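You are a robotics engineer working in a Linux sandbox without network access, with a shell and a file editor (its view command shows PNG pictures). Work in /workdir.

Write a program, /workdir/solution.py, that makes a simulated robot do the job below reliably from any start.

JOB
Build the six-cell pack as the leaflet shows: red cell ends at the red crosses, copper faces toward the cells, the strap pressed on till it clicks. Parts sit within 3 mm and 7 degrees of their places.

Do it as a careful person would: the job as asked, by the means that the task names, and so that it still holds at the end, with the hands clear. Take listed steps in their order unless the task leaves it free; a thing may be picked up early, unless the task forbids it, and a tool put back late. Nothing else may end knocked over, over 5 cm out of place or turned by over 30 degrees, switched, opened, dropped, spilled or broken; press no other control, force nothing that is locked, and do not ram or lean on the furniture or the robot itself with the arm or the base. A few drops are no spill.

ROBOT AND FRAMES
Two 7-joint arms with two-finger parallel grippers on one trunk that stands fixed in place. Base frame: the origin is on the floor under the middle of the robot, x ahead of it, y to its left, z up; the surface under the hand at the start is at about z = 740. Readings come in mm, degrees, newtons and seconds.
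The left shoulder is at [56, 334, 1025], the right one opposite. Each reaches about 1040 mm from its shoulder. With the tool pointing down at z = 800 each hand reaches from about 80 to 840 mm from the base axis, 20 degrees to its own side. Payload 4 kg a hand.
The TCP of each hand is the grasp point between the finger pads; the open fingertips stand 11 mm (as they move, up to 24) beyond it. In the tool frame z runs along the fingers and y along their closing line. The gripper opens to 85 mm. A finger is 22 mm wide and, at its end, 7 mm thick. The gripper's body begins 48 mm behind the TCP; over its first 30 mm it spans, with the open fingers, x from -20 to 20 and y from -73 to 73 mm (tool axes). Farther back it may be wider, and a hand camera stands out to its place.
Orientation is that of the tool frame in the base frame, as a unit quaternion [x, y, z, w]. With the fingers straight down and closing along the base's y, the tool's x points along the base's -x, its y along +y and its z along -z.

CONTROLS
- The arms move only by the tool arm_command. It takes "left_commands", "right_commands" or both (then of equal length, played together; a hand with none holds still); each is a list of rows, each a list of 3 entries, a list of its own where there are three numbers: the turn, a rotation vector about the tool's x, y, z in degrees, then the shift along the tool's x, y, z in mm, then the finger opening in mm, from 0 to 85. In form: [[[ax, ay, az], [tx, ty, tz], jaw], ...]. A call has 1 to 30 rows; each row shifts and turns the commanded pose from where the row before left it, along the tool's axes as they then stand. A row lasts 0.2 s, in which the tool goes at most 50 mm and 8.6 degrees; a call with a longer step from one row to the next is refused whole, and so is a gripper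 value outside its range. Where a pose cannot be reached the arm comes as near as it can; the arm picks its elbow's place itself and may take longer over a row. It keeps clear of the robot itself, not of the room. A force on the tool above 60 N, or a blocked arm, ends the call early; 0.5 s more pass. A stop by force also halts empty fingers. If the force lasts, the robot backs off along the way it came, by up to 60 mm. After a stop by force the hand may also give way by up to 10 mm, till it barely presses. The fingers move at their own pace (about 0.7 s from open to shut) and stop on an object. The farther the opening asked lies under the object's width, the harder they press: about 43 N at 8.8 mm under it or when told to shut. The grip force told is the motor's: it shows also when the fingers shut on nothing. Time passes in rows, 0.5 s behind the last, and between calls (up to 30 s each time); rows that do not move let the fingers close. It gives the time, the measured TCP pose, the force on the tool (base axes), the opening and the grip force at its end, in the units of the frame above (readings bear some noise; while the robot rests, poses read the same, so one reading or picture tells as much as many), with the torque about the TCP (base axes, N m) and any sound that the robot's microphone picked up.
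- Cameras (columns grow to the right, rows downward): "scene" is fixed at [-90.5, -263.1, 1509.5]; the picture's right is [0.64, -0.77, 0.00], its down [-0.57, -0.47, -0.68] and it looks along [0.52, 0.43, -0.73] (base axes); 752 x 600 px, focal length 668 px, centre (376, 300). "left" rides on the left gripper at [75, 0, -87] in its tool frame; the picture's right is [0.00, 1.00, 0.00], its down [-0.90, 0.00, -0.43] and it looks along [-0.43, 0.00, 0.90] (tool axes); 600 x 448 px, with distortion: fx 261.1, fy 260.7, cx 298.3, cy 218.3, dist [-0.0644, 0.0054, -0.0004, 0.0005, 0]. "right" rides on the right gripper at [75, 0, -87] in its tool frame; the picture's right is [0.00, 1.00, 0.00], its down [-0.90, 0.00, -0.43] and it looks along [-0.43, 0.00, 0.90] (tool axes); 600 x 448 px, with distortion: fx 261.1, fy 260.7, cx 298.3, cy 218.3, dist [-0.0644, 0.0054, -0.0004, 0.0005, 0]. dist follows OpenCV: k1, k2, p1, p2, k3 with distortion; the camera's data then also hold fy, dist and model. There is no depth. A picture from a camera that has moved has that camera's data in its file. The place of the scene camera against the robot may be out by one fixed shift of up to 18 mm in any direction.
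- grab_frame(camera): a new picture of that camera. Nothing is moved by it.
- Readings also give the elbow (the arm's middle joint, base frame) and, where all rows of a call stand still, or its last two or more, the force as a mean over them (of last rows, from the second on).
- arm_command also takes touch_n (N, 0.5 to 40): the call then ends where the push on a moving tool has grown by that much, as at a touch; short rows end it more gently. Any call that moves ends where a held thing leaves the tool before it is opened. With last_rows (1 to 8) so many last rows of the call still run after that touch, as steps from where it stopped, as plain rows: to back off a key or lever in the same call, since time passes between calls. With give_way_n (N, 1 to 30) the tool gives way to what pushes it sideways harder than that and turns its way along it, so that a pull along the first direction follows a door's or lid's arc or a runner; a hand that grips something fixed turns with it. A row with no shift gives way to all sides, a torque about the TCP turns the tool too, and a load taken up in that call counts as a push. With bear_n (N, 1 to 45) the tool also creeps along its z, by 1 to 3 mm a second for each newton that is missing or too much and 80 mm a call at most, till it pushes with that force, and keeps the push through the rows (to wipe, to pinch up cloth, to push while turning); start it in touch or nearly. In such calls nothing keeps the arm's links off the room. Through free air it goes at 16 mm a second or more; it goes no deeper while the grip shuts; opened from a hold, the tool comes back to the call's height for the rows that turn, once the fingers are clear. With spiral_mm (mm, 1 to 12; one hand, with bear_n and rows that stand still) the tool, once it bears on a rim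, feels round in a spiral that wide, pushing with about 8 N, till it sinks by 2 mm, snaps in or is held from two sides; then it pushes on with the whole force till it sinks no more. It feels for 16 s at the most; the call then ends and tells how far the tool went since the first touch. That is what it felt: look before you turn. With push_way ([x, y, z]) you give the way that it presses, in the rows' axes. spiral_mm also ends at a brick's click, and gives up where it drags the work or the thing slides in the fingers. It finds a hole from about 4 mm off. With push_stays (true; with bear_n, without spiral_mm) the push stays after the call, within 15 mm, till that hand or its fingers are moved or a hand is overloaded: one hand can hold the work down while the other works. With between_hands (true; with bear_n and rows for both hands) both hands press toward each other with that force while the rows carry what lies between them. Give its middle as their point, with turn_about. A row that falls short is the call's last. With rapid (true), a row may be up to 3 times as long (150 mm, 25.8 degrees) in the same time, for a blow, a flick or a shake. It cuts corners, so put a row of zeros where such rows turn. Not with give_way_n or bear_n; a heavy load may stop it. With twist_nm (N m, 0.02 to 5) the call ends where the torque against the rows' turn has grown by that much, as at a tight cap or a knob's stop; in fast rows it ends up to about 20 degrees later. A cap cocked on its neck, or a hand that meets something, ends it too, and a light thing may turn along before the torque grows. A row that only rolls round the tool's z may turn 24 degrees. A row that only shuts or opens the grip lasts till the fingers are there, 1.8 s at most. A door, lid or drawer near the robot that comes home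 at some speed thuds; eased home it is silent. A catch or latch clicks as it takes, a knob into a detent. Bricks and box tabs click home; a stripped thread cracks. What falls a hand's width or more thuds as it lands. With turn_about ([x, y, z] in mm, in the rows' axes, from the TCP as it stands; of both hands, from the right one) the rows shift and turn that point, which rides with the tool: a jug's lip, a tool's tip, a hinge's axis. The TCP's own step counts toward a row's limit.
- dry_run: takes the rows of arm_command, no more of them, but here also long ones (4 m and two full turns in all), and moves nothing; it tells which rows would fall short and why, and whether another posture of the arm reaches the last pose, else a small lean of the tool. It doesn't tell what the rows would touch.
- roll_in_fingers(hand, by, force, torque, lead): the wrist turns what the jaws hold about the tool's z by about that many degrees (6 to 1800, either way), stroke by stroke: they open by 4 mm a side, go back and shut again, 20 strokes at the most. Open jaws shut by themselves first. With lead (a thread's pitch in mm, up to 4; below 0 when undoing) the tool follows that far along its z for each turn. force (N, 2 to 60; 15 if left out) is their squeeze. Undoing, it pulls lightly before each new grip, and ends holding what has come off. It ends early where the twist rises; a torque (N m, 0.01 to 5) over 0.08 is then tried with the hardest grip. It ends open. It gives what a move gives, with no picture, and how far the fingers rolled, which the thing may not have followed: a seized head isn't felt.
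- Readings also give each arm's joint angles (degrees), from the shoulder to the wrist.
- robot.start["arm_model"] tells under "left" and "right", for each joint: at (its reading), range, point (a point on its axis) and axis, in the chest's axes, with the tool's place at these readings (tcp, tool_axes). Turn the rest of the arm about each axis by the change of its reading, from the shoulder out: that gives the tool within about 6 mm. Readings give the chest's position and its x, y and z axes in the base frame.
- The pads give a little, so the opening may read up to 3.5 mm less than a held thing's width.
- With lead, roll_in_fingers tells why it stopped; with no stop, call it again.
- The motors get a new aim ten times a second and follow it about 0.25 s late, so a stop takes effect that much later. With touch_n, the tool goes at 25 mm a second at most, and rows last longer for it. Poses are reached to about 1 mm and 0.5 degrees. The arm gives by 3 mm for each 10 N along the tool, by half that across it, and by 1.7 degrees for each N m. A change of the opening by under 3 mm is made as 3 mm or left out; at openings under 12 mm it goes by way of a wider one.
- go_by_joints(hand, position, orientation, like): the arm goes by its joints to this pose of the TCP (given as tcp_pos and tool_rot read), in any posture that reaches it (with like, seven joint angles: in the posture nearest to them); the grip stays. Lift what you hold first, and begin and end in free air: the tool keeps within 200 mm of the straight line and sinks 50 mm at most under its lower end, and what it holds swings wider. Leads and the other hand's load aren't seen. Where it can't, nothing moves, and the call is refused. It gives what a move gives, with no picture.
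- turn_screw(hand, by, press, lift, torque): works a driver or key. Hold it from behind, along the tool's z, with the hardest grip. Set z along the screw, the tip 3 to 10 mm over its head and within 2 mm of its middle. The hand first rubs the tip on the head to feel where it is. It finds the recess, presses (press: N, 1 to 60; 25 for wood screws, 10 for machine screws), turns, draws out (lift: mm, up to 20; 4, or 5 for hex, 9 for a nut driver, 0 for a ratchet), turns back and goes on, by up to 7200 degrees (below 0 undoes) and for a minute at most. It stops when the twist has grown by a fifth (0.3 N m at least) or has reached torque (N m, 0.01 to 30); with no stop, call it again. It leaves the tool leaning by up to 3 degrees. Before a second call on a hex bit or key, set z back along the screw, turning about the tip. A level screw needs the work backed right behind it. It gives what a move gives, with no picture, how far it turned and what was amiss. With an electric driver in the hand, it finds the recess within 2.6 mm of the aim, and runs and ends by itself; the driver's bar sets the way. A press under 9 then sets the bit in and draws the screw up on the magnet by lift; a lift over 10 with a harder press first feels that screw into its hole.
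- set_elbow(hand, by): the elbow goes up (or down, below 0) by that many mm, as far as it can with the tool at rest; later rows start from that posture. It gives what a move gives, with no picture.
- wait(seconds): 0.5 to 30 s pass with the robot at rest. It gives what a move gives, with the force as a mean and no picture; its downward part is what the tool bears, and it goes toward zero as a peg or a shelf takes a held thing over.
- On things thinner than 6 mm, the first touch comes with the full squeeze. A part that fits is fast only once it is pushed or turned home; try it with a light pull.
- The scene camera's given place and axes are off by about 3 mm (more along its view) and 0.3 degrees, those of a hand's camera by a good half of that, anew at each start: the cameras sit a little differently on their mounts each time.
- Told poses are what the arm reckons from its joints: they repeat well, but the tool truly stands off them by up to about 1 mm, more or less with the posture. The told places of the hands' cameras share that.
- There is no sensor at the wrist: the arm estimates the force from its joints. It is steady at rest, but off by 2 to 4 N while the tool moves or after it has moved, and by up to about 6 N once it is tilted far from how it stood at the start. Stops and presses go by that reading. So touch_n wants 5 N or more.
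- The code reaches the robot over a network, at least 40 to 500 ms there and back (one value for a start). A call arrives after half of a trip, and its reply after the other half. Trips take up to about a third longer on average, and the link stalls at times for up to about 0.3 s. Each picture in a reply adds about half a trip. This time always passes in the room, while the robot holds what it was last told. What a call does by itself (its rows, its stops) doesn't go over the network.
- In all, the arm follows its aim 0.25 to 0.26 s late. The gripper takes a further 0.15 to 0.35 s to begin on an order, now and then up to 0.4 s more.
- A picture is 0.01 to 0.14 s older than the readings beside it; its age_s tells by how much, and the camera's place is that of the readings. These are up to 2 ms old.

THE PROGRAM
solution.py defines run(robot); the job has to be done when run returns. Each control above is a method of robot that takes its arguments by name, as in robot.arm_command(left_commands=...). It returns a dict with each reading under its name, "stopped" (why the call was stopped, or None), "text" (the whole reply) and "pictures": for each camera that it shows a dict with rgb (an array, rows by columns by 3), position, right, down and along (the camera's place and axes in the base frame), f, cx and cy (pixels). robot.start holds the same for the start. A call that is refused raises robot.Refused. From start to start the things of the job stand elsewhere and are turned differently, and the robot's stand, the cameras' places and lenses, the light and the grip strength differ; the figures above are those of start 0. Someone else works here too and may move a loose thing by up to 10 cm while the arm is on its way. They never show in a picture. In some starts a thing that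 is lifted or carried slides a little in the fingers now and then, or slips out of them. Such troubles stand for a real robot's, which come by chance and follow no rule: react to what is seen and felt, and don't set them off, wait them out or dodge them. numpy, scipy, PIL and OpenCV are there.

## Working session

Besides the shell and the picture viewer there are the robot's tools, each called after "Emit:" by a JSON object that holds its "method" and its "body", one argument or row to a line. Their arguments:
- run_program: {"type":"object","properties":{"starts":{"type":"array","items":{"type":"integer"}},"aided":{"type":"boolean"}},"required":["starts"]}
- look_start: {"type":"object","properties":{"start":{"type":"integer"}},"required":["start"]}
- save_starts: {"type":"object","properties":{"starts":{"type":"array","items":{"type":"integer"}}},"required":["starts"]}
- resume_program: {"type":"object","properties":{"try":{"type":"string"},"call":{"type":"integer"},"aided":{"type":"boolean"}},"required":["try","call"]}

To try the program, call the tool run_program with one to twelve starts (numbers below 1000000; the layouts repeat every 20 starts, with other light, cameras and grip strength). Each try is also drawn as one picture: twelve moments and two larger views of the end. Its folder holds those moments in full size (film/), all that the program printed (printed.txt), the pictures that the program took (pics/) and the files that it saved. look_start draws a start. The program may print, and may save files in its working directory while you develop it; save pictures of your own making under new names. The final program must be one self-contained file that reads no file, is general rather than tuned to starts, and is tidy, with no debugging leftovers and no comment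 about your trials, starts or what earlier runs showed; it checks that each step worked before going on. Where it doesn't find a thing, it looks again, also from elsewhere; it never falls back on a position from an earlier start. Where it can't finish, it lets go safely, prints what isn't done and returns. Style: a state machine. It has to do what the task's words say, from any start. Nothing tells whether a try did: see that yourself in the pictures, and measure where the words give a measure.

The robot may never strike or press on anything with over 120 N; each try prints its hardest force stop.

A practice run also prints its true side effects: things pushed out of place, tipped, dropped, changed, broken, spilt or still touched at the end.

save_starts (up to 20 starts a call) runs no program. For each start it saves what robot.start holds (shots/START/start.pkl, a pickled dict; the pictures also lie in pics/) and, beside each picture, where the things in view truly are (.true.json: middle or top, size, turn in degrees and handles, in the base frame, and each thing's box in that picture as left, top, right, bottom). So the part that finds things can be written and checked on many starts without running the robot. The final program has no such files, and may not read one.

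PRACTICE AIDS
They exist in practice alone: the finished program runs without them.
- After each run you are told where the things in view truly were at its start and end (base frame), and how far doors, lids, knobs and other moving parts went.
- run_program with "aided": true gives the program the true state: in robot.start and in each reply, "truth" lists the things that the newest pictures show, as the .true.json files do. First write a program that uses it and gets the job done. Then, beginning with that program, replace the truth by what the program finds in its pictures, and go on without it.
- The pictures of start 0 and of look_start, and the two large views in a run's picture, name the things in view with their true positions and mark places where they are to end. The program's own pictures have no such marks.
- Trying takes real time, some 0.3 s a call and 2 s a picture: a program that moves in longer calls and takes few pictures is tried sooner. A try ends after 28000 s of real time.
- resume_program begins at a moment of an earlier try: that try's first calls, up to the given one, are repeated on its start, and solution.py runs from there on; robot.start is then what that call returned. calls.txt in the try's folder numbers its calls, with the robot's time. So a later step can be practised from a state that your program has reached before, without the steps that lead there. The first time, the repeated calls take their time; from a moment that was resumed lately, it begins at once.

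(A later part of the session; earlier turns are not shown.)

```bash
cd /workdir; cat src/g_arm.py src/d_fit.py; ls runs | tail -15; ls runs/037*
```

```text
# ---------------------------------------------------------------- arms

class Trouble(Exception):
    """A step did not work; the state machine looks again and goes on from what it sees."""


@dataclass
class Posture:
    elbow: np.ndarray
    roll: float             # of the wrist
    strain: float


def nearing(value, easy, limit):
    """0 on the easy side, growing to 1 at the limit."""
    return max(0.0, (value - easy) / (limit - easy))


class Arm:
    """One arm: where it can go with its elbow up, and straight moves of its tool."""

    ROW_MM, ROW_DEGREES, ROWS_PER_CALL = 40.0, 7.5, 30
    ROLL_LIMIT, TOUCH = 170.0, 7.0

    def __init__(self, robot, readings, name):
        self.robot, self.readings, self.name = robot, readings, name
        model = robot.start["arm_model"][name]
        joints = np.array(model["point"], float)
        self.shoulder = robot.start["chest position"] + joints[1] @ np.array(robot.start["chest axes"])
        self.upper = np.linalg.norm(joints[3] - joints[1])
        self.fore = np.linalg.norm(joints[5] - joints[3])
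        self.hand = np.linalg.norm(model["tcp"] - joints[5])
        self.mirror = np.sign(model["axis"][0][2])
        self.side = np.sign(self.shoulder[1])
        self.jaw, self.held_width = OPEN, None
        self.camera = Camera()
        self.aim, self.heard = self.pose, ""

    def reading(self, name):
        return self.readings[f"{self.name}_{name}"]

    @property
    def pose(self):
        pose = shift(*self.reading("tcp_pos"))
        pose[:3, :3] = Rotation.from_quat(self.reading("tool_rot")).as_matrix()
        return pose

    @property
    def width(self):
        return self.reading("gripper_width")

    def posture(self, pose):
        """The arm's posture for a tool pose, or None where that is not well in reach."""
        axis = pose[:3, 2]
        wrist = pose[:3, 3] - self.hand * axis
        span = wrist - self.shoulder
        reach, level = np.linalg.norm(span), math.hypot(span[0], span[1])
        nearness = [nearing(reach, 600.0, self.upper + self.fore - 14.0), nearing(reach, 320.0, 262.0),
                    nearing(level, 220.0, 190.0), nearing(span[0], 100.0, 60.0),
                    nearing(-self.side * heading(span), 56.0, 70.0)]
        if max(nearness) >= 1.0:
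            return None
        rise = math.atan2(span[2], level) + math.acos(
            (self.upper ** 2 + reach ** 2 - self.fore ** 2) / (2 * self.upper * reach))
        outward = np.array([span[0] / level, span[1] / level, 0.0])
        elbow = self.shoulder + self.upper * (math.cos(rise) * outward + [0, 0, math.sin(rise)])
        forearm = unit(wrist - elbow)
        hinge = unit(np.cross(forearm, axis))
        bend, swivel = angle_between(forearm, axis), angle_between(hinge, [-outward[1], outward[0], 0.0])
        nearness += [nearing(bend, 36.0, 22.0), nearing(bend, 98.0, 110.0), nearing(swivel, 95.0, 115.0)]
        if max(nearness) >= 1.0:
            return None
        return Posture(elbow, math.degrees(math.atan2(-hinge @ pose[:3, 0], -hinge @ pose[:3, 1])), sum(nearness))

    def strain(self, pose):
        """A cost for coming near the ends of the arm's range."""
        posture = self.posture(pose)
        if posture is None or abs(posture.roll) >= self.ROLL_LIMIT:
            return math.inf
        return 12.0 * (posture.strain + nearing(abs(posture.roll), 150.0, self.ROLL_LIMIT))

    def reaches(self, pose):
        return self.strain(pose) < math.inf

    def hub(self, pose):
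        """A pose in the same direction, with the fingers down, at a height and distance that come easy."""
        outward = pose[:2, 3] - self.shoulder[:2]
        place = self.shoulder[:2] + unit(outward) * np.clip(np.linalg.norm(outward), 350.0, 470.0)
        return fingers_down(*place, max(pose[2, 3], 930.0), heading(pose[:3, 1]) - 90.0)

    def routes(self, goal):
        """Ways to the goal that the arm can follow, the lowest first: up, across and down, as legs of poses."""
        start = self.aim
        for by_hub, floor in itertools.product((False, True), TABLE_Z + np.array([0, 70, 95, 125, 165, 210, 260])):
            first, last = (at_height(pose, max(pose[2, 3], floor)) for pose in (start, goal))
            stops = [start, first] + ([self.hub(first), self.hub(last)] if by_hub else []) + [last, goal]
            for turns in (0, 1, -1):
                legs = [self.line(a, b, turns * (index == len(stops) // 2 - 1))
                        for index, (a, b) in enumerate(zip(stops, stops[1:]))]
                if self.can_follow(sum(legs, [])):
                    yield legs
                    break

    def line(self, start, goal, turns=0, step=ROW_MM):
        """Poses on the straight way to goal, with so many more whole turns about the vertical."""
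        change = goal[:3, :3] @ start[:3, :3].T
        yaw = math.degrees(math.atan2(change[1, 0] - change[0, 1], change[0, 0] + change[1, 1])) + 360 * turns
        lean = rotation_vector(inverse(start) @ turn(z=-yaw) @ goal)
        way = goal[:3, 3] - start[:3, 3]
        count = max(1, math.ceil(np.linalg.norm(way) / step),
                    math.ceil((abs(yaw) + np.linalg.norm(lean)) / self.ROW_DEGREES))
        poses = []
        for share in np.arange(1, count + 1) / count:
            pose = turn(z=share * yaw) @ start @ turn(*(share * lean))
            pose[:3, 3] = start[:3, 3] + share * way
            poses.append(pose)
        return poses

    def can_follow(self, poses):
        """Whether the arm, once in its range, stays there along these poses, and its wrist ends unwound."""
        postures = list(itertools.dropwhile(lambda posture: posture is None, map(self.posture, [self.aim] + poses)))
        if not postures or any(posture is None for posture in postures):
            return False
        rolls = np.abs(np.unwrap([-self.mirror * self.reading("joint angles")[6]]
                                 + [posture.roll for posture in postures], period=360.0)[1:])
        return rolls[-1] < self.ROLL_LIMIT + 4.0 and rolls.max() < max(self.ROLL_LIMIT + 4.0, rolls[0] + 6.0)

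    def rows(self, poses):
        steps = [inverse(a) @ b for a, b in zip([self.aim] + poses, poses)]
        return {f"{self.name}_commands": [
            [rotation_vector(step).round(4).tolist(), step[:3, 3].round(4).tolist(), self.jaw] for step in steps]}

    def is_free(self, poses):
        """Whether a dry run finds these poses in reach, and clear of the robot itself."""
        stride = math.ceil(len(poses) / self.ROWS_PER_CALL)
        return "every row is in reach" in self.robot.dry_run(**self.rows(poses[::-stride][::-1]))["text"]

    def note(self, reply):
        """Takes in a reply's readings; gives the reason of a stop, if any.

        Rows start from the commanded pose, around which the measured one scatters: small
        differences correct the aim only in part.
        """
        self.readings.update(reply)
        self.heard += "".join(line for line in reply["text"].splitlines() if line.startswith("heard"))
        errors = np.r_[self.pose[:3, 3] - self.aim[:3, 3], rotation_vector(self.pose @ inverse(self.aim))]
        errors *= np.where(np.abs(errors) > (1.0 if reply["stopped"] else 2.5), 1.0, 0.2)
        self.aim = shift(*(self.aim[:3, 3] + errors[:3])) @ turn(*rotation_vector(turn(*errors[3:]) @ self.aim))
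        if self.held_width and self.width < self.held_width - 4.0:
            raise Trouble("the part left the fingers")
        return reply["stopped"]

    def wait(self, seconds=0.5):
        self.note(self.robot.wait(seconds=seconds))

    def follow(self, poses, rest=0, **options):
        """Runs through the poses, then stands for some rows; gives the reason of a stop, if any."""
        poses = poses + (poses[-1:] or [self.aim]) * rest
        for first in range(0, len(poses), self.ROWS_PER_CALL):
            batch = poses[first:first + self.ROWS_PER_CALL]
            reply = self.robot.arm_command(**self.rows(batch), **options)
            self.aim = batch[-1]
            if self.note(reply):
                return reply["stopped"]
        return None

    def move(self, goal, step=ROW_MM, rest=1, **options):
        return self.follow(self.line(self.aim, goal, step=step), rest, **options)

    def rise(self, height, step=10.0):
        return self.move(shift(z=height) @ self.aim, step)

    def feel_to(self, goal, step=2.0):
        """Moves slowly until a touch; gives how far above the goal the tool ended."""
        if self.move(goal, step, rest=0, touch_n=self.TOUCH):
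            self.wait()
        return self.pose[2, 3] - goal[2, 3]

    def set_jaw(self, width):
        self.jaw, self.held_width = float(width), None
        self.follow([], rest=1)

    def raise_elbow(self):
        posture = self.posture(self.pose)
        if posture is not None and np.linalg.norm(posture.elbow - self.reading("elbow")) > 130.0:
            lack = posture.elbow[2] - self.reading("elbow")[2]
            try:
                self.note(self.robot.set_elbow(hand=self.name, by=float(max(lack, 20.0))))
            except self.robot.Refused:
                pass

    @property
    def wound(self):
        """Whether the shoulder has tipped over backward, where its first joint soon comes to its end."""
        swing, lift = self.reading("joint angles")[:2]
        return abs(swing) > 125.0 or lift < -15.0

    def unwind(self, pose):
        """Takes the same tool pose with the elbow up and the shoulder forward."""
        swing, roll = heading(pose[:3, 3] - self.shoulder), self.posture(pose).roll
        like = [float(self.mirror * swing), 20.0, 0.0, 85.0, 0.0, 75.0, float(-self.mirror * roll)]
        try:
            self.note(self.robot.go_by_joints(hand=self.name, position=pose[:3, 3].tolist(), like=like,
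                                              orientation=Rotation.from_matrix(pose[:3, :3]).as_quat().tolist()))
        except self.robot.Refused as refusal:
            print(f"the {self.name} arm stays wound up: {refusal}")

    def look(self):
        """A picture from the hand's camera, with the arm at rest."""
        self.wait()
        picture = self.robot.grab_frame(camera=self.name)["pictures"][self.name]
        return View(self.camera, picture, self.pose, self.width)


# ---------------------------------------------------------------- fitting shapes to pictures

# How far a fit may take a part from its first guess: three shifts, three turns.
LOOSE = (15.0, 15.0, 3.0, 10.0, 10.0, 25.0)
FLAT = (15.0, 15.0, 3.0, 2.0, 2.0, 25.0)
LEVEL = (15.0, 15.0, 1.0, 0.1, 0.1, 10.0)
MOUNT_SLACK = (2.2, 2.2, 2.8, 0.35, 0.2, 0.2)
EDGE_BIAS = 0.5                            # pixels by which all edges of a view may stand in or out
# How far one view may truly stand off its told place.
FIXED, STEADY, SHAKY = (0.01,) * 6, (0.4, 0.4, 0.4, 0.08, 0.08, 0.12), (0.8, 0.8, 0.8, 0.15, 0.15, 0.2)


def neighbours(part, others, distance=90.0):
    return [other for other in others if other is not part and np.linalg.norm(other.centre - part.centre)
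            < distance + other.shape.radius + part.shape.radius]


def beyond(points, eye):
    return eye + 3.0 * (points - eye)


def expected_edges(view, part, others):
    """The part's edge samples that should show: places in its frame, outward steps, colours."""
    shape, back = part.shape, inverse(part.pose)
    eye = carry(back, view.eye)
    flat = shape.normals.any(axis=1)
    rays = unit(shape.points - eye)
    across = np.cross(shape.tangents, rays)
    rim = np.flatnonzero(~flat & (np.linalg.norm(across, axis=1) > 0.25))
    marks = np.flatnonzero(flat & ((shape.normals * rays).sum(axis=1) < -0.3))
    index = np.r_[rim, rim, marks]
    outward = np.vstack([unit(across[rim]), -unit(across[rim]), shape.outward[marks]])
    points = shape.points[index] + shape.radii[index, None] * outward
    probes = np.where(flat[index, None], points + 0.3 * shape.normals[index], beyond(points + 0.7 * outward, eye))
    shows = ~shape.hides(np.eye(4), probes, eye)
    shows &= ~(flat[index] & shape.hides(np.eye(4), probes + 1.2 * outward, eye))
    index, points, outward = index[shows], points[shows], outward[shows]
    placed = carry(part.pose, points + 1.2 * outward)
    shows = pick(view.clear, view.project(placed)) > 0.99
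    for other in others:
        probes = [placed, carry(part.pose, points - 0.8 * outward)]
        if other.shape.colour == shape.colour:
            probes += [beyond(carry(part.pose, points + gap * outward), view.eye) for gap in (1.2, 3.5)]
        for probe in probes:
            shows &= ~other.shape.hides(other.pose, probe, view.eye)
    return points[shows], shape.tangents[index][shows], outward[shows], shape.colours[index][shows]


def measure_edges(view, part, others, reach):
    """Looks for each expected edge within reach pixels.

    Gives the samples' places in the part's frame, the edges' normals and places in the picture,
    which of them were found, and their colours.
    """
    points, tangents, outward, colours = expected_edges(view, part, others)
    pixels = view.project(carry(part.pose, points))
    along = unit(view.project(carry(part.pose, points + tangents)) - pixels)
    normals = along[:, ::-1] * (1, -1)
    normals *= np.sign(((view.project(carry(part.pose, points + outward)) - pixels) * normals).sum(axis=1))[:, None]
    steps = np.arange(-reach - 2.0, reach + 2.1, 0.5)
    lines = pixels[:, None] + steps[None, :, None] * normals[:, None]
    profile = np.zeros(lines.shape[:2], np.float32)
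    for colour in set(colours):
        profile[colours == colour] = pick(view.mask(colour), lines[colours == colour])
    drop = (profile[:, :-8] + profile[:, 1:-7] + profile[:, 2:-6]
            - profile[:, 6:-2] - profile[:, 7:-1] - profile[:, 8:]) / 3
    drop *= ndimage.minimum_filter1d(pick(view.clear, lines), 9, axis=1)[:, 4:-4]
    best = (ndimage.uniform_filter1d(drop, 3, axis=1) - 0.1 * np.abs(steps[4:-4]) / reach).argmax(axis=1)
    found = drop[np.arange(len(best)), best] > 0.35
    pixels = pixels + steps[4:-4][best, None] * normals
    steps = np.arange(-2.0, 2.1, 0.5)
    for _ in range(2):
        rgb = pick(view.rgb, pixels[:, None] + steps[None, :, None] * normals[:, None])
        contrast = rgb[:, 0] - rgb[:, -1]
        inside = np.einsum("nsc,nc->ns", rgb - rgb[:, -1:], contrast) / ((contrast ** 2).sum(axis=1)[:, None] + 1.0)
        pixels = pixels + np.clip(0.5 * np.clip(inside, -0.2, 1.2).sum(axis=1) - 2.25, -1, 1)[:, None] * normals
    return points, normals, pixels, found & (np.linalg.norm(contrast, axis=1) > 10.0), colours


def edge_errors(view, placed, normals, pixels):
    """Pixel errors, their slopes by the points' places, and the error that counts as a match."""
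    local = carry(inverse(view.pose), placed)
    depth = np.maximum(local[:, 2:], 5.0)
    errors = ((view.project(placed) - pixels) * normals).sum(axis=1)
    slopes = normals * np.diag(view.lens)[:2] / depth
    slopes = np.c_[slopes, -(slopes * local[:, :2] / depth).sum(axis=1)]
    return errors, slopes @ view.pose[:3, :3].T, 0.5 + 0.4 * view.lens[0, 0] / depth[:, 0]


def twist_slopes(frame, placed, slopes):
    slopes = slopes @ frame[:3, :3]
    return np.c_[slopes, np.radians(np.cross(carry(inverse(frame), placed), slopes))]


def fit(part, views, others=(), slack=LOOSE, axes=np.eye(4), wobble=FIXED, reaches=(7, 4, 2.5, 2.5), camera=None):
    """Moves the part onto its edges in the views; gives the share and number of edges that match.

    The slack is meant along the given axes. Each view's wobble is fitted along, and so is the
    mount of a camera that is given. In the share, no one colour's edges outweigh the others'.
    """
    others = neighbours(part, others)
    moved = frame = shift(*(part.centre - axes[:3, 3])) @ axes
    first = nudge(twist_of(inverse(frame) @ part.pose))
    stiffness = np.diag(1.0 / np.r_[slack, MOUNT_SLACK, np.tile(wobble, len(views))] ** 2)
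    for reach in reaches:
        edges = [measure_edges(view, part, others, reach) for view in views]
        for _ in range(3):
            offsets = [inverse(frame) @ moved, camera.correction if camera else np.eye(4)]
            matrix = stiffness.copy()
            pull = stiffness @ np.concatenate([twist_of(pose) for pose in offsets + [view.wobble for view in views]])
            matched, expected = Counter(), Counter()
            for index, (view, (points, normals, pixels, found, colours)) in enumerate(zip(views, edges), 2):
                placed = carry(part.pose, points)
                errors, slopes, allowed = edge_errors(view, placed, normals, pixels)
                rows = np.zeros((len(points), len(pull)))
                rows[:, :6] = twist_slopes(moved, placed, slopes)
                rows[:, 6 * index:6 * index + 6] = -twist_slopes(view.pose, placed, slopes)
                rows[:, 6:12] = rows[:, 6 * index:6 * index + 6] * (view.camera is camera)
                weights = 0.5 * found / (1.0 + (errors / (0.25 * reach * allowed)) ** 2) / allowed ** 2
                common = weights / (weights.sum() + 1.0 / EDGE_BIAS ** 2)
                rows, errors = rows - common @ rows, errors - common @ errors
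                matrix += rows.T @ (rows * weights[:, None])
                pull += rows.T @ (errors * weights)
                matched.update(colours[found & (np.abs(errors) < allowed)].tolist())
                expected.update(colours.tolist())
            steps = [nudge(step) for step in -np.linalg.solve(matrix, pull).reshape(-1, 6)]
            moved = moved @ steps[0]
            part.pose = moved @ first
            if camera:
                camera.correction = camera.correction @ steps[1]
            for view, step in zip(views, steps[2:]):
                view.wobble = view.wobble @ step
    say = {colour: min(count, 40 * len(views)) for colour, count in expected.items()}
    share = sum(say[colour] * matched[colour] / expected[colour] for colour in say) / max(sum(say.values()), 1)
    return share, sum(matched.values())


def copies(views):
    """Stand-ins for the views, so that a fit's wobble does not stay with them."""
    return [copy.copy(view) for view in views]


def sense(part, views, others=()):
    """Above 0 where the views show the part's telling patches on its one side and not on the other."""
    shape, votes = part.shape, 0.0
    others = neighbours(part, others)
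    for sign, pose in ((1, part.pose), (-1, part.pose @ turn(z=180))):
        spots, normals = carry(pose, shape.spots), shape.spot_normals @ pose[:3, :3].T
        for view in views:
            pixels = view.project(spots)
            weights = ramp((unit(view.eye - spots) * normals).sum(axis=1), 0.15, 0.5) * pick(view.clear, pixels)
            for other in others:
                weights *= ~other.shape.hides(other.pose, spots + 1.5 * normals, view.eye)
            nearness = 170.0 / np.linalg.norm(view.eye - part.centre)
            shown = pick(view.mask(shape.spot_colour), pixels)
            votes += sign * nearness ** 2 * np.mean(weights * (2.5 * shown - 1.0))
    return votes


035_start160
035_start60
035_start900
036_start160
036_start163
036_start60
036_start900
036_start950
036_start962
037_start905
037_start907
037_start908
037_start911
037_start915
037_start918
runs/037_start905:
calls.txt
film
film.png
log.txt
pics
printed.txt
solution.py
v001.pkl
v002.pkl
v003.pkl
v004.pkl
v005.pkl
v006.pkl
v007.pkl
v008.pkl
v009.pkl
v010.pkl
v011.pkl
v012.pkl
v013.pkl
v014.pkl
v015.pkl
v016.pkl
v017.pkl
v018.pkl
v019.pkl
v020.pkl
v021.pkl
v022.pkl
v023.pkl
v024.pkl
v025.pkl
v026.pkl
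v027.pkl
v028.pkl
v029.pkl
v030.pkl
v031.pkl
v032.pkl
v033.pkl
v034.pkl
v035.pkl
v036.pkl
v037.pkl
v038.pkl
v039.pkl
v040.pkl
v041.pkl
v042.pkl
v043.pkl
v044.pkl
v045.pkl
v046.pkl
v047.pkl
v048.pkl
v049.pkl
v050.pkl
v051.pkl
v052.pkl
v053.pkl
v054.pkl
v055.pkl
v056.pkl
v057.pkl
v058.pkl
v059.pkl
v060.pkl
v061.pkl
v062.pkl
v063.pkl
v064.pkl
v065.pkl
v066.pkl
v067.pkl
v068.pkl
v069.pkl
v070.pkl
v071.pkl
v072.pkl
v073.pkl
v074.pkl
v075.pkl
v076.pkl
v077.pkl
v078.pkl
v079.pkl
v080.pkl
v081.pkl
v082.pkl
v083.pkl
v084.pkl
v085.pkl
v086.pkl
v087.pkl
v088.pkl
v089.pkl
v090.pkl
v091.pkl
v092.pkl
v093.pkl
v094.pkl
v095.pkl
v096.pkl
v097.pkl
v098.pkl
v099.pkl
v100.pkl
v101.pkl
v102.pkl
v103.pkl
v104.pkl
v105.pkl
v106.pkl
v107.pkl
v108.pkl
v109.pkl
v110.pkl
v111.pkl
v112.pkl
v113.pkl
v114.pkl
v115.pkl
v116.pkl

runs/037_start907:
calls.txt
film
film.png
log.txt
pics
printed.txt
solution.py
v001.pkl
v002.pkl
v003.pkl
v004.pkl
v005.pkl
v006.pkl
v007.pkl
v008.pkl
v009.pkl
v010.pkl
v011.pkl
v012.pkl
v013.pkl
v014.pkl
v015.pkl
v016.pkl
v017.pkl
v018.pkl
v019.pkl
v020.pkl
v021.pkl
v022.pkl
v023.pkl
v024.pkl
v025.pkl
v026.pkl
v027.pkl
v028.pkl
v029.pkl
v030.pkl
v031.pkl
v032.pkl
v033.pkl
v034.pkl
v035.pkl
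v036.pkl
v037.pkl
v038.pkl
v039.pkl
v040.pkl
v041.pkl
v042.pkl
v043.pkl
v044.pkl
v045.pkl
v046.pkl
v047.pkl
v048.pkl
v049.pkl
v050.pkl
v051.pkl
v052.pkl
v053.pkl
v054.pkl
v055.pkl
v056.pkl
v057.pkl
v058.pkl
v059.pkl
v060.pkl
v061.pkl
v062.pkl
v063.pkl
v064.pkl
v065.pkl
v066.pkl
v067.pkl
v068.pkl
v069.pkl
v070.pkl
v071.pkl
v072.pkl
v073.pkl
v074.pkl
v075.pkl
v076.pkl
v077.pkl
v078.pkl
v079.pkl
v080.pkl
v081.pkl
v082.pkl
v083.pkl
v084.pkl
v085.pkl
v086.pkl
v087.pkl
v088.pkl
v089.pkl
v090.pkl
v091.pkl
v092.pkl
v093.pkl
v094.pkl
v095.pkl
v096.pkl
v097.pkl
v098.pkl
v099.pkl
v100.pkl
v101.pkl
v102.pkl
v103.pkl
v104.pkl
v105.pkl
v106.pkl
v107.pkl
v108.pkl
v109.pkl
v110.pkl
v111.pkl
v112.pkl
v113.pkl
v114.pkl
v115.pkl
v116.pkl
v117.pkl
v118.pkl
v119.pkl
v120.pkl
v121.pkl
v122.pkl
v123.pkl
v124.pkl
v125.pkl
v126.pkl
v127.pkl
v128.pkl
v129.pkl
v130.pkl
v131.pkl
v132.pkl
v133.pkl
v134.pkl
v135.pkl
v136.pkl
v137.pkl

runs/037_start908:
calls.txt
film
film.png
log.txt
pics
printed.txt
solution.py
v001.pkl
v002.pkl
v003.pkl
v004.pkl
v005.pkl
v006.pkl
v007.pkl
v008.pkl
v009.pkl
v010.pkl
v011.pkl
v012.pkl
v013.pkl
v014.pkl
v015.pkl
v016.pkl
v017.pkl
v018.pkl
v019.pkl
v020.pkl
v021.pkl
v022.pkl
v023.pkl
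v024.pkl
v025.pkl
v026.pkl
v027.pkl
v028.pkl
v029.pkl
v030.pkl
v031.pkl
v032.pkl
v033.pkl
v034.pkl
v035.pkl
v036.pkl
v037.pkl
v038.pkl
v039.pkl
v040.pkl
v041.pkl
v042.pkl
v043.pkl
v044.pkl
v045.pkl
v046.pkl
v047.pkl
v048.pkl
v049.pkl
v050.pkl
v051.pkl
v052.pkl
v053.pkl
v054.pkl
v055.pkl
v056.pkl
v057.pkl
v058.pkl
v059.pkl
v060.pkl
v061.pkl
v062.pkl
v063.pkl
v064.pkl
v065.pkl
v066.pkl
v067.pkl
v068.pkl
v069.pkl
v070.pkl
v071.pkl
v072.pkl
v073.pkl
v074.pkl
v075.pkl
v076.pkl
v077.pkl
v078.pkl
v079.pkl
v080.pkl
v081.pkl
v082.pkl
v083.pkl
v084.pkl
v085.pkl
v086.pkl
v087.pkl
v088.pkl
v089.pkl
v090.pkl
v091.pkl
v092.pkl
v093.pkl
v094.pkl
v095.pkl
v096.pkl
v097.pkl
v098.pkl
v099.pkl
v100.pkl
v101.pkl
v102.pkl
v103.pkl
v104.pkl
v105.pkl
v106.pkl
v107.pkl
v108.pkl
v109.pkl
v110.pkl
v111.pkl
v112.pkl
v113.pkl
v114.pkl
v115.pkl
v116.pkl
v117.pkl
v118.pkl

runs/037_start911:
calls.txt
film
film.png
log.txt
pics
printed.txt
solution.py
v001.pkl
v002.pkl
v003.pkl
v004.pkl
v005.pkl
v006.pkl
v007.pkl
v008.pkl
v009.pkl
v010.pkl
v011.pkl
v012.pkl
v013.pkl
v014.pkl
v015.pkl
v016.pkl
v017.pkl
v018.pkl
v019.pkl
v020.pkl
v021.pkl
v022.pkl
v023.pkl
v024.pkl
v025.pkl
v026.pkl
v027.pkl
v028.pkl
v029.pkl
v030.pkl
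v031.pkl
v032.pkl
v033.pkl
v034.pkl
v035.pkl
v036.pkl
v037.pkl
v038.pkl
v039.pkl
v040.pkl
v041.pkl
v042.pkl
v043.pkl
v044.pkl
v045.pkl
v046.pkl
v047.pkl
v048.pkl
v049.pkl
v050.pkl
v051.pkl
v052.pkl
v053.pkl
v054.pkl
v055.pkl
v056.pkl
v057.pkl
v058.pkl
v059.pkl
v060.pkl
v061.pkl
v062.pkl
v063.pkl
v064.pkl
v065.pkl
v066.pkl
v067.pkl
v068.pkl
v069.pkl
v070.pkl
v071.pkl
v072.pkl
v073.pkl
v074.pkl
v075.pkl
v076.pkl
v077.pkl
v078.pkl
v079.pkl
v080.pkl
v081.pkl
v082.pkl
v083.pkl
v084.pkl
v085.pkl
v086.pkl
v087.pkl
v088.pkl
v089.pkl
v090.pkl
v091.pkl
v092.pkl
v093.pkl
v094.pkl
v095.pkl
v096.pkl
v097.pkl
v098.pkl
v099.pkl
v100.pkl
v101.pkl
v102.pkl
v103.pkl
v104.pkl
v105.pkl
v106.pkl
v107.pkl
v108.pkl
v109.pkl
v110.pkl
v111.pkl
v112.pkl
v113.pkl
v114.pkl
v115.pkl
v116.pkl
v117.pkl
v118.pkl
v119.pkl
v120.pkl
v121.pkl
v122.pkl
v123.pkl
v124.pkl
v125.pkl
v126.pkl
v127.pkl
v128.pkl
v129.pkl
v130.pkl
v131.pkl
v132.pkl
v133.pkl
v134.pkl
v135.pkl

runs/037_start915:
calls.txt
film
film.png
log.txt
pics
printed.txt
solution.py
v001.pkl
v002.pkl
v003.pkl
v004.pkl
v005.pkl
v006.pkl
v007.pkl
v008.pkl
v009.pkl
v010.pkl
v011.pkl
v012.pkl
v013.pkl
v014.pkl
v015.pkl
v016.pkl
v017.pkl
v018.pkl
v019.pkl
v020.pkl
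v021.pkl
v022.pkl
v023.pkl
v024.pkl
v025.pkl
v026.pkl
v027.pkl
v028.pkl
v029.pkl
v030.pkl
v031.pkl
v032.pkl
v033.pkl
v034.pkl
v035.pkl
v036.pkl
v037.pkl
v038.pkl
v039.pkl
v040.pkl
v041.pkl
v042.pkl
v043.pkl
v044.pkl
v045.pkl
v046.pkl
v047.pkl
v048.pkl
v049.pkl
v050.pkl
v051.pkl
v052.pkl
v053.pkl
v054.pkl
v055.pkl
v056.pkl
v057.pkl
v058.pkl
v059.pkl
v060.pkl
v061.pkl
v062.pkl
v063.pkl
v064.pkl
v065.pkl
v066.pkl
v067.pkl
v068.pkl
v069.pkl
v070.pkl
v071.pkl
v072.pkl
v073.pkl
v074.pkl
v075.pkl
v076.pkl
v077.pkl
v078.pkl
v079.pkl
v080.pkl
v081.pkl
v082.pkl
v083.pkl
v084.pkl
v085.pkl
v086.pkl
v087.pkl
v088.pkl
v089.pkl
v090.pkl
v091.pkl
v092.pkl
v093.pkl
v094.pkl
v095.pkl
v096.pkl
v097.pkl
v098.pkl
v099.pkl
v100.pkl
v101.pkl
v102.pkl
v103.pkl
v104.pkl
v105.pkl
v106.pkl
v107.pkl
v108.pkl
v109.pkl

runs/037_start918:
calls.txt
film
film.png
log.txt
pics
printed.txt
solution.py
v001.pkl
v002.pkl
v003.pkl
v004.pkl
v005.pkl
v006.pkl
v007.pkl
v008.pkl
v009.pkl
v010.pkl
v011.pkl
v012.pkl
v013.pkl
v014.pkl
v015.pkl
v016.pkl
v017.pkl
v018.pkl
v019.pkl
v020.pkl
v021.pkl
v022.pkl
v023.pkl
v024.pkl
v025.pkl
v026.pkl
v027.pkl
v028.pkl
v029.pkl
v030.pkl
v031.pkl
v032.pkl
v033.pkl
v034.pkl
v035.pkl
v036.pkl
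v037.pkl
v038.pkl
v039.pkl
v040.pkl
v041.pkl
v042.pkl
v043.pkl
v044.pkl
v045.pkl
v046.pkl
v047.pkl
v048.pkl
v049.pkl
v050.pkl
v051.pkl
v052.pkl
v053.pkl
v054.pkl
v055.pkl
v056.pkl
v057.pkl
v058.pkl
v059.pkl
v060.pkl
v061.pkl
v062.pkl
v063.pkl
v064.pkl
v065.pkl
v066.pkl
v067.pkl
v068.pkl
v069.pkl
v070.pkl
v071.pkl
v072.pkl
v073.pkl
v074.pkl
v075.pkl
v076.pkl
v077.pkl
v078.pkl
v079.pkl
v080.pkl
v081.pkl
v082.pkl
v083.pkl
v084.pkl
v085.pkl
v086.pkl
v087.pkl
v088.pkl
v089.pkl
v090.pkl
v091.pkl
v092.pkl
v093.pkl
v094.pkl
v095.pkl
v096.pkl
v097.pkl
v098.pkl
v099.pkl
v100.pkl
v101.pkl
v102.pkl
v103.pkl
v104.pkl
v105.pkl
v106.pkl
v107.pkl
v108.pkl
v109.pkl
v110.pkl
v111.pkl
v112.pkl
v113.pkl
v114.pkl
v115.pkl
v116.pkl
v117.pkl
v118.pkl
v119.pkl
v120.pkl
v121.pkl
v122.pkl
v123.pkl
v124.pkl
v125.pkl
v126.pkl
v127.pkl
v128.pkl
v129.pkl
v130.pkl
v131.pkl
v132.pkl
v133.pkl
v134.pkl
v135.pkl
v136.pkl
v137.pkl
v138.pkl
v139.pkl
v140.pkl
v141.pkl
v142.pkl
v143.pkl
v144.pkl
v145.pkl
v146.pkl
v147.pkl
v148.pkl
v149.pkl
v150.pkl
v151.pkl
v152.pkl
v153.pkl
v154.pkl
v155.pkl
v156.pkl
v157.pkl
v158.pkl
v159.pkl
v160.pkl
v161.pkl
v162.pkl
v163.pkl
v164.pkl
v165.pkl
```

```bash
cd /workdir; grep -n "DROPPED" runs/037_start911/log.txt; L=$(grep -n "DROPPED cell" runs/037_start911/log.txt | tail -1 | cut -d: -f1); sed -n "$L,+150p" runs/037_start911/log.txt | grep -v "  view\|route room" | cut -c1-200 | head -120; cat w/t29.py
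```

```text
72:[ 215.0]   DROPPED cell [  3. -31.   0.] 4
125:[ 318.3]   DROPPED cell [-16.   7.   0.] -12
[ 318.3]   DROPPED cell [-16.   7.   0.] -12
[ 319.5] STATE recover
[ 324.8] STATE search
[ 331.9]     truth cradle 510 -61 759 y-89 t0;
[ 335.6]     truth cradle 510 -61 759 y-89 t0;
[ 338.9]     truth cradle 510 -61 759 y-89 t0;
[ 338.9]     fit cradle 3 0.69 555 at [511.5 -62.6 757.7] d [ 0.9 -0.4 -0.8] [-0.   0.   0.1]
[ 338.9]     fit cradle 3 0.65 539 at [511.6 -62.5 757.7] d [ 1.1 -9.3 -0.8] [-0.   0.   0.2]
[ 338.9]     fit cradle 3 0.68 553 at [511.5 -62.6 757.7] d [ 0.8  8.6 -0.8] [-0.   0.   0.1]
[ 338.9]     fit cradle 3 0.08 139 at [512.1 -52.1 758. ] d [ 1.7 -7.9 -0.5] [-0.  -0.   1.1]
[ 338.9]     fit cradle 3 0.07 141 at [512.2 -77.  758.4] d [ 1.3  3.2 -0.1] [-0.   0.  -0.8]
[ 338.9]     fit cradle 3 0.06 117 at [512.2 -41.8 757.8] d [ 1.9 -6.6 -0.7] [-0.   0.   1.3]
[ 338.9]     fit cradle 3 0.07 152 at [512.1 -77.6 758.5] d [ 1.1 11.7 -0. ] [-0.   0.  -0.8]
[ 338.9]     sits 1 False 0.18 19 fill 9.00 sense 9.00 off [-0.3 -0.6 -0.   0.   0.2  3.5]
[ 338.9]     settle cell 0.88 sense 1.30 at [403.  -36.  759.7] d [ 0.9 -0.3  0.2] [ 0.  -0.2  0.1] tilt 0.6
[ 338.9]     find cell [('0.64', [493, -24, 761])]
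[ 338.9] STATE survey
[ 398.9] STATE find_cradle
[ 398.9]     find cradle [('0.82', [510, -62, 757])]
[ 398.9] STATE locate
[ 398.9]     find cell [('0.83', [416, -170, 759]), ('0.76', [412, -127, 760]), ('0.66', [403, -36, 758]), ('0.64', [407, -82, 760]), ('0.40', [512, -464, 749])]
[ 398.9]     find cell [('0.63', [492, -24, 761]), ('0.40', [512, -464, 749])]
[ 398.9]     find strap [('1.00', [308, -133, 751])]
[ 398.9]     find link [('0.97', [543, -352, 758]), ('0.97', [322, 140, 758]), ('0.96', [439, 150, 766]), ('0.93', [661, 202, 759]), ('0.86', [377, 109, 764])]
[ 398.9]     find red terminal [('0.92', [304, -302, 760]), ('0.47', [545, 298, 770]), ('0.46', [515, 481, 751]), ('0.46', [389, 239, 762]), ('0.45', [388, 300, 761]), ('0.35', [474, 298, 752])]
[ 398.9]     find black terminal [('0.85', [278, 23, 760]), ('0.55', [414, -127, 748]), ('0.38', [321, 329, 759]), ('0.32', [486, -494, 753])]
[ 398.9]   loose [('cel', [416, -170, 759]), ('cel', [412, -127, 760]), ('cel', [403, -36, 758]), ('cel', [407, -82, 760]), ('cel', [492, -24, 761]), ('str', [308, -133, 751]), ('lin', [543, -352, 758
[ 398.9] STATE choose
[ 398.9]   move cell [492.43 -23.98 761.2 ] tilt 15 left grip 0 cost 6 seat 1
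[ 398.9] STATE examine
[ 439.4]     truth cradle 510 -61 759 y-89 t0; n cell 493 -23 761 y-92 t38;
[ 442.5]     truth cradle 510 -61 759 y-89 t0; n cell 493 -23 761 y-92 t38;
[ 442.5]     settle cell 0.77 sense 1.39 at [491.8 -22.8 761.7] d [-0.6  1.2  0.5] [-0.1  1.   0.6] tilt 15.9
[ 442.5] STATE grasp
[ 446.3]     stopped: touch [] w 49.1 F [1.1, 0.5, -1.4]
[ 450.9]     feel off [ 0.1 -0.5  5.5] Fz 0 w 49.1
[ 450.9]   TROUBLE grasp the fingers came down on something
[ 450.9] STATE recover
[ 455.9] STATE search
[ 469.2]     truth cradle 510 -60 759 y-89 t0;
[ 472.9]     truth cradle 510 -60 759 y-89 t0;
[ 476.2]     truth cradle 510 -60 759 y-89 t0;
[ 476.2]     fit cradle 3 0.69 537 at [510.6 -59.7 758.2] d [ 0.5  2.3 -0.8] [-0.   0.   0.2]
[ 476.2]     fit cradle 3 0.67 539 at [510.7 -59.7 758.2] d [ 0.6 -6.7 -0.8] [-0.   0.   0.2]
[ 476.2]     fit cradle 3 0.07 159 at [511.3 -74.  758.6] d [ 1.  -3.  -0.4] [ 0.  -0.  -0.7]
[ 476.2]     fit cradle 3 0.08 138 at [511.2 -49.2 758.3] d [ 1.3 -5.2 -0.7] [ 0.  -0.   1.1]
[ 476.2]     fit cradle 3 0.06 128 at [511.6 -74.  758.7] d [ 1.2  6.  -0.3] [ 0.  -0.  -0.8]
[ 476.2]     fit cradle 3 0.08 140 at [510.7 -46.9 758.8] d [  1.  -11.9  -0.2] [-0.   0.   1.1]
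[ 476.2]     fit cradle 3 0.06 135 at [511.8 -75.1 758.7] d [ 1.2 13.9 -0.3] [ 0.   0.  -0.7]
[ 476.2]     sits 1 False 0.17 21 fill 9.00 sense 9.00 off [ 0.2 -0.8  0.6 -0.   0.3  3.5]
[ 476.2]     settle cell 0.91 sense 1.23 at [402.2 -34.8 760.5] d [-0.5  0.8  2.1] [ 0.1 -0.9  0.1] tilt 1.6
[ 476.2]     settle cell 0.87 sense 1.21 at [407.2 -80.6 760. ] d [0.2 1.  0.3] [ 0.2 -2.2  0.3] tilt 0.7
[ 476.2]     find cell [('0.62', [492, -22, 761])]
[ 476.2] STATE survey
[ 537.2] STATE find_cradle
[ 537.2]     find cradle [('0.74', [510, -61, 758])]
[ 537.2] STATE locate
[ 537.2]     find cell [('0.78', [416, -169, 761]), ('0.72', [411, -127, 761]), ('0.67', [402, -36, 759]), ('0.59', [407, -82, 759]), ('0.38', [513, -464, 749])]
[ 537.2]     find cell [('0.62', [492, -23, 761]), ('0.38', [513, -464, 749]), ('0.35', [500, -491, 748])]
[ 537.2]     find strap [('1.00', [308, -133, 750])]
[ 537.2]     find link [('0.97', [543, -352, 759]), ('0.95', [322, 140, 758]), ('0.94', [439, 150, 766]), ('0.80', [377, 109, 764]), ('0.65', [661, 201, 758])]
[ 537.2]     find red terminal [('0.92', [304, -303, 760]), ('0.56', [389, 300, 759]), ('0.50', [389, 241, 760]), ('0.45', [515, 479, 750]), ('0.41', [556, 299, 774])]
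[ 537.2]     find black terminal [('0.84', [278, 23, 759]), ('0.32', [322, 326, 761]), ('0.30', [486, -495, 754])]
[ 537.2]   loose [('cel', [416, -169, 761]), ('cel', [411, -127, 761]), ('cel', [402, -36, 759]), ('cel', [407, -82, 759]), ('str', [308, -133, 750]), ('lin', [543, -352, 759]), ('lin', [322, 140, 758
[ 537.2] STATE choose
[ 537.2]   move cell [401.98 -35.75 759.27] tilt 0 right grip 0 cost 71 seat 1
[ 537.2] STATE examine
[ 567.4]     truth cradle 510 -60 759 y-89 t0; n cell 403 -35 759 y-84 t10;
[ 570.8]     truth cradle 510 -60 759 y-89 t0; n cell 403 -35 759 y-84 t10;
[ 570.8]     settle cell 0.84 sense 1.38 at [403.2 -36.5 758.3] d [ 1.2 -0.7 -0.9] [ 0.3 -2.5  1.1] tilt 2.8
[ 570.8] STATE grasp
[ 577.1]     feel off [ 0.6 -0.3 -0.1] Fz 1 w 58.5
[ 582.2] STATE aim
[ 585.4]     truth cradle 510 -60 759 y-89 t0; n cell 510 -19 792 y-89 t11;
[ 585.4]     held cell True first 0.60 24 best 0.60 of 16 at [509.8 -20.2 791.2] dtool [-0.1  0.  -0.6] [-0.  -0.1  0.1]
[ 585.4]     fit cradle 1 0.84 180 at [510.3 -61.3 759. ] d [-0.2 -0.8 -0. ] [-0.  -0.  -0.1]
[ 587.3] STATE insert
[ 587.3]     stopped: touch [] w 43.2 F [-1.0, 0.7, 1.6]
[ 590.5]     feel off [ 0.7  0.4 31.2] Fz 2 w 43.2
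[ 590.5] STATE aim
[ 594.1]     truth cradle 510 -60 759 y-89 t0; n cell 509 -19 791 y-89 t11;
[ 594.1]     held cell True first 0.60 24 best 0.60 of 16 at [509.5 -21.  790.5] dtool [0.  0.  0.1] [-0.  -0.3  0. ]
[ 594.1]     fit cradle 1 0.87 180 at [510.3 -60.7 759.2] d [0.1 0.6 0.2] [-0.  -0.   0.1]
[ 596.0] STATE insert
[ 596.0]     stopped: touch [] w 43.2 F [-0.3, 0.3, 0.9]
[ 599.4]     feel off [-0.6 -0.3 31.5] Fz 1 w 43.2
[ 599.4] STATE put_back
[ 600.9] STATE set_down
[ 604.8]     truth n cell 265 97 788 y-120 t11;
[ 604.8]     held cell True first 1.00 40 best 1.00 of 1 at [265.   96.  787.4] dtool [-0.  -0.  -0.2] [ 0. -0. -0.]
[ 606.7]     stopped: touch [] w 43.2 F [-1.8, 1.6, 1.2]
[ 610.9]     feel off [-0.1  0.7  5.5] Fz 1 w 43.2
[ 616.5] STATE choose
[ 616.5] STATE survey
[ 673.1] STATE find_cradle
[ 673.1]     find cradle [('0.78', [510, -61, 757])]
from rv import *
import sys
class R:
    Refused=Exception
def job(run,n):
    r=R(); r.start=pickle.load(open('/workdir/shots/%s/start.pkl'%run.split('start')[1],'rb'))
    j=Job(r); vs=[lv(run,k) for k in range(1,n+1)]
    last={v.d['hand']:v.d['corr'] for v in vs}
    for v in vs: v.camera.correction=last[v.d['hand']]
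    j.bench=Bench(vs[:14]); first=next(v for v in vs if v.d['state']=='examine')
    for v in vs[:14]: j.bench.learn(v,first.loose+[Part(CRADLE,first.d['pack'])])
    for v in vs[14:]:
        if v.d['state']=='examine': j.bench.learn(v,v.loose+[Part(CRADLE,v.d['pack'])]+[Part(s.shape,v.d['pack']@s.pose) for s in v.filled])
    v=vs[-1]; j.pack=Part(CRADLE,v.d['pack']); j.filled=v.filled; j.loose=v.loose
    j.active=next(a for a in j.arms if a.name==v.d['hand'])
    return j,vs
if __name__=='__main__':
    j,vs=job(sys.argv[1],int(sys.argv[2])); v=vs[-1]
    part=min(j.loose,key=lambda p:np.linalg.norm(p.centre-v.part.centre))
    print(settle(part,vs[-2:],[o for o in j.known if o is not part],STEADY),part.centre,carry(part.pose,part.shape.corners)[:,2].min())
    part.pose=shift(z=TABLE_Z-carry(part.pose,part.shape.corners)[:,2].min())@part.pose
    P=Planner(j,part)
    G=grips(part.shape)
    for (a,g),h in sorted(P.picks.items(),key=lambda kv:kv[1].cost)[:14]:
        print(a.name,G.index(g),'w',g.width,'cost %.0f'%h.cost,'raised %.1f'%(h.tool-part.pose@g.tool)[2,3],h.opening,h.tool[:3,3].round(),'room',P.terrain.room(carry(h.tool,hand_points(h.opening))))
    m=P.by_stops(next(s for s in j.empty if s.shape is part.shape),j.pack); print('best',m.arm.name,G.index(m.grip),m.cost)
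```

```bash
cd /workdir; cat src/f_room.py; cat w/rv.py
```

```text
# ---------------------------------------------------------------- what stands on the bench

class Bench:
    """Maps of the table: the leaflets, the boards, and how high the other kits' things may be."""

    AREA, CELL = (100.0, 940.0, -720.0, 720.0), 3.0
    LEVELS = np.r_[2.0:62.0:4.0, 62.0:134.0:6.0]
    LEAFLET_WIDTH = 420.0
    LEAFLET = ((-2.0, 0.0), (125.0, 270.0), (195.0, 0.0))      # its section: depth behind the foot, height

    def __init__(self, views):
        self.corner = np.array(self.AREA[::2])
        self.size = tuple(int((high - low) / self.CELL) for low, high in (self.AREA[:2], self.AREA[2:]))
        self.places = self.corner + self.CELL * np.moveaxis(np.indices(self.size), 0, -1)
        self.free = np.zeros((len(self.LEVELS),) + self.size, bool)
        self.brown, self.wood = np.zeros((2,) + self.size, np.float32)
        self.leaflets = self.find_leaflets(views)
        self.slopes = np.zeros(self.size, np.float32)
        for foot, length in self.leaflets:
            depth, along, _ = np.moveaxis(carry(inverse(foot), np.dstack([self.places, self.slopes])), -1, 0)
            height = np.interp(depth, *zip(*self.LEAFLET)) * (along > -self.CELL) * (along < length + self.CELL)
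            self.slopes = np.maximum(self.slopes, height.astype(np.float32))

    def lay(self, view, image, height=0.0):
        return view.onto_plane(image, TABLE_Z + height, self.corner, self.CELL, self.size)

    def cells(self, points):
        index = np.round((points[..., :2] - self.corner) / self.CELL).astype(int)
        return tuple(np.moveaxis(np.clip(index, 0, np.array(self.size) - 1), -1, 0))

    def on_leaflet(self, place):
        return self.slopes[self.cells(place)] > 0

    def find_leaflets(self, views):
        """Each leaflet's foot: a frame at its right end with y along it, and its length."""
        seen = sum(self.lay(view, view.clear) for view in views) + 0.1
        paper, wood = (sum(self.lay(view, view.clear * view.mask(name)) for view in views) / seen
                       for name in ("paper", "wood"))
        bare = np.minimum(wood, 1.0 - paper)

        def ahead(image, depth):
            rows = int(depth / self.CELL) // 2
            return ndimage.uniform_filter1d(image, 2 * rows + 1, axis=0, origin=-rows)

        sheet = ((paper > 0.6) & (ahead(paper, 12.0) > 0.6) & (ahead(paper, 130.0) > 0.4)
                 & (ahead(bare, 130.0) < 0.17) & (self.places[..., 0] > 400.0))
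        columns = np.flatnonzero(sheet.any(axis=0))
        points = self.places[sheet.argmax(axis=0)[columns], columns] - (self.CELL, 0.0)
        leaflets = []
        while len(points) > 30:
            runs = []
            for a, b in zip(points[::3], points[20::3]):
                slope = np.clip((b[0] - a[0]) / (b[1] - a[1]), -0.5, 0.5)
                on_line = points[np.abs(points[:, 0] - a[0] - slope * (points[:, 1] - a[1])) < 4.0]
                runs += np.split(on_line, np.flatnonzero(np.diff(on_line[:, 1]) > 36.0) + 1)
            run = max(runs, key=len)
            if len(run) < 25:
                break
            slope, offset = np.polyfit(run[:, 1], run[:, 0], 1)
            ends = [run[0, 1], run[-1, 1]]
            for end, step in ((0, -self.CELL), (1, self.CELL)):
                while ends[1] - ends[0] < self.LEAFLET_WIDTH and bare[self.cells(
                        np.array([offset + slope * ends[end] + 20.0, ends[end]]))] < 0.3:
                    ends[end] += step
            foot = shift(offset + slope * ends[0], ends[0], TABLE_Z) @ turn(z=-math.degrees(math.atan(slope)))
            leaflets.append((foot, (ends[1] - ends[0]) * math.hypot(1.0, slope)))
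            points = points[(points[:, 1] < ends[0] - 12.0) | (points[:, 1] > ends[1] + 12.0)]
        return leaflets

    def learn(self, view, known):
        """Space holds no strange thing where the view sees wood or a known thing through it."""
        covered = coverage(view, known)
        for foot, length in self.leaflets:
            sheet = Solid([(depth, y, height) for depth, height in self.LEAFLET for y in (-4.0, length + 4.0)])
            covered |= view.silhouette([sheet], foot)
        covered = cv2.dilate(covered, DISC) > 0
        bright = view.tints[0]
        wood = (view.mask("wood") > 0.5) | (view.rgb[..., 1] > 240) & (view.tints[2] > 0.06)
        even = wood & (bright > 0.7 * cv2.morphologyEx(bright, cv2.MORPH_CLOSE, np.ones((11, 11), np.uint8)))
        low, high = (cv2.erode(255 * ((mask | covered) * view.clear).astype(np.uint8), np.ones((size, size), np.uint8))
                     for mask, size in ((wood, 3), (even, 5)))
        for free, height in zip(self.free, self.LEVELS):
            if TABLE_Z + height < view.eye[2] - 50.0:
                free |= self.lay(view, low if height < 16.0 else high, height) > 250
        bare = cv2.erode(view.clear * (wood & ~covered), np.ones((5, 5), np.uint8))
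        self.wood += self.lay(view, bare, BOARD_HEIGHT)
        self.brown += self.lay(view, bare * view.mask("brown"), BOARD_HEIGHT)

    def boards(self):
        brown = cv2.GaussianBlur(self.brown, (0, 0), 1.3) > 0.45 * cv2.GaussianBlur(self.wood, (0, 0), 1.3) + 0.02
        return cv2.morphologyEx(brown.astype(np.uint8), cv2.MORPH_OPEN, np.ones((5, 5), np.uint8)) > 0

    def off_table(self):
        labels, _ = ndimage.label(~self.free[0])
        return np.isin(labels, labels[0][labels[0] > 0])

    def heights(self):
        """The height of the leaflets and of strange things: of what is not free and stands on the table."""
        heights = self.slopes
        on_table = ~ndimage.binary_dilation(self.off_table(), iterations=6)
        standing = on_table
        for free, height in zip(self.free, self.LEVELS):
            standing = ~free & (on_table if height < 24.0 else ndimage.binary_dilation(standing))
            heights = np.maximum(heights, (height + 3.0) * standing)
        return heights.astype(np.float32)


class Terrain:
    """Tells how much room there is between some points and what stands on the bench."""

    MARGINS = (0.0, 3.0, 6.0, 12.0, 21.0)

    def __init__(self, bench, parts):
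        self.bench = bench
        self.ground = BOARD_HEIGHT * bench.boards()
        self.things = bench.heights()
        for part in parts:
            for solid in part.shape.solids:
                corners = carry(part.pose, solid.corners)
                footprint = np.zeros(bench.size, np.uint8)
                fill_hull(footprint, ((corners[:, :2] - bench.corner) / bench.CELL)[:, ::-1])
                self.things = np.maximum(self.things, footprint * np.float32(corners[:, 2].max() - TABLE_Z))
        layers = []
        for margin in self.MARGINS:
            disc = cv2.getStructuringElement(cv2.MORPH_ELLIPSE, (2 * round(margin / bench.CELL) + 1,) * 2)
            layers.append(TABLE_Z + cv2.dilate(np.where(self.things > 0, self.things + 0.7 * margin, -50.0), disc))
        self.layers = np.dstack(layers)

    def room(self, points):
        """The widest margin that the points keep; below 0, how deep they stick in something."""
        depths = (self.layers[self.bench.cells(points)] - points[:, 2:]).max(axis=0)
        return -depths[0] if depths[0] > 0 else self.MARGINS[np.sum(depths <= 0) - 1]

    def above_ground(self, points):
        return (points[:, 2] - TABLE_Z - self.ground[self.bench.cells(points)]).min()

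    def free_spots(self, radius):
        """Some places on the near part of the table with so much bare wood around them."""
        bare = (self.things == 0) & (self.ground == 0) & ~self.bench.off_table()
        x, y = np.moveaxis(self.bench.places, -1, 0)
        space = ndimage.distance_transform_edt(bare) * self.bench.CELL * (x > 250) * (x < 520) * (np.abs(y) < 330)
        merit = np.where(space > min(radius, space.max() - 3.0), np.minimum(space, radius + 45.0) + 0.03 * x, 0.0)
        spots = []
        while merit.any() and len(spots) < 5:
            spots.append(self.bench.places[np.unravel_index(merit.argmax(), merit.shape)])
            merit[np.linalg.norm(self.bench.places - spots[-1], axis=-1) < 90.0] = 0.0
        return spots


"""python w/rv.py run n1 n2 ... : overlays of logged views"""
import sys, pickle, glob
sys.path.insert(0,'/workdir/w')
from S import *
import S
SH={s.name:s for s in (CELL,STRAP,LINK,RED_TERMINAL,BLACK_TERMINAL)}
def rundir(r):
    return '/workdir/runs/'+r if isinstance(r,str) and '_' in r else sorted(glob.glob('/workdir/runs/%03d_*'%int(r)))[0]
_cams={}
def lv(run,n):
    d=pickle.load(open('%s/v%03d.pkl'%(rundir(run),n),'rb'))
    pic=dict(d['pic']); pic['rgb']=cv2.imdecode(pic['rgb'],1)
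    cam=Camera(); cam.correction=d['corr']; cam.casts=list(d['casts']); cam.lever=d.get('lever')
    v=View(cam,pic,d['pose'],d['w']); v.d=d; v.raw=pic['rgb']; v.n=n
    v.filled=[SEATS[i] for i in d['filled']]
    v.pack=Part(cradle_shape(v.filled),d['pack']) if d['pack'] is not None else None
    v.loose=[Part(SH[n],p) for n,p in d['loose']]
    v.part=Part(SH[d['part'][0]],d['part'][1]) if d['part'] else None
    v.held=Part(v.part.shape,v.tool@d['in_hand']) if v.part and d['in_hand'] is not None and d['state'] in('insert','set_down','aim') else None
    return v
def draw(v,parts,centre=None,r=110,sc=3,reach=2.5,others=None):
    img=np.clip(v.rgb*170/v.level,0,255).astype(np.uint8)[...,::-1]
    c=v.project(np.array([centre]))[0] if centre is not None else np.array(v.size)/2
    x0,y0=(c-r).astype(int)
    M=np.array([[sc,0,-x0*sc+(sc-1)/2],[0,sc,-y0*sc+(sc-1)/2]],float)
    out=cv2.warpAffine(img,M,(2*r*sc,2*r*sc),flags=cv2.INTER_CUBIC)
    T=lambda p:tuple(int(round(x)) for x in M@np.r_[p,1])
    for p in parts:
        pts,nr,px,found,_=measure_edges(v,p,[o for o in (others if others is not None else parts) if o is not p],reach)
        e=v.project(carry(p.pose,pts))
        for a,b,f in zip(e,px,found):
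            if f: cv2.line(out,T(a),T(b),(255,255,0),1)
            cv2.circle(out,T(a),1,(0,255,0) if f else (255,0,255),-1)
    cv2.putText(out,'%d %s'%(v.n,v.d['state']),(5,20),0,0.6,(255,255,255),2)
    return out
def mont(ims,cols=3,name='/workdir/m.png'):
    while len(ims)%cols: ims.append(np.zeros_like(ims[0]))
    cv2.imwrite(name,np.vstack([np.hstack(ims[i:i+cols]) for i in range(0,len(ims),cols)]))
def main():
    ims=[]
    args=[a for a in sys.argv[2:] if not a.startswith('-')]
    full='-f' in sys.argv
    for n in map(int,args):
        v=lv(sys.argv[1],n)
        parts=[p for p in (v.pack,v.held or v.part) if p] if '-r' not in sys.argv else []
        cen=(v.held or v.part or v.pack).centre if not full else None
        ims.append(draw(v,parts,cen,*((250,1) if full else (84,3))))
    mont(ims,min(3,len(ims)))
def wire(v,lines,centre,rx,ry,sc,gain=1.0):
    img=np.clip(255*(np.maximum(v.rgb,0)*gain/v.level*0.7)**0.7,0,255).astype(np.uint8)[...,::-1]
    c=v.project(np.array([centre]))[0]; x0,y0=(c-(rx,ry)).astype(int)
    M=np.array([[sc,0,-x0*sc],[0,sc,-y0*sc]],float)
    out=cv2.warpAffine(img,M,(2*rx*sc,2*ry*sc),flags=cv2.INTER_CUBIC)
    for pts,col in lines:
        for p in v.project(pts):
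            cv2.circle(out,tuple(np.round(M@np.r_[p,1]).astype(int)),1,col,-1)
    return out
def seg(pose,a,b,d=2.0):
    a,b=np.array(a,float),np.array(b,float); return carry(pose,np.linspace(a,b,2+int(np.linalg.norm(b-a)/d)))
if __name__=='__main__': main()
```

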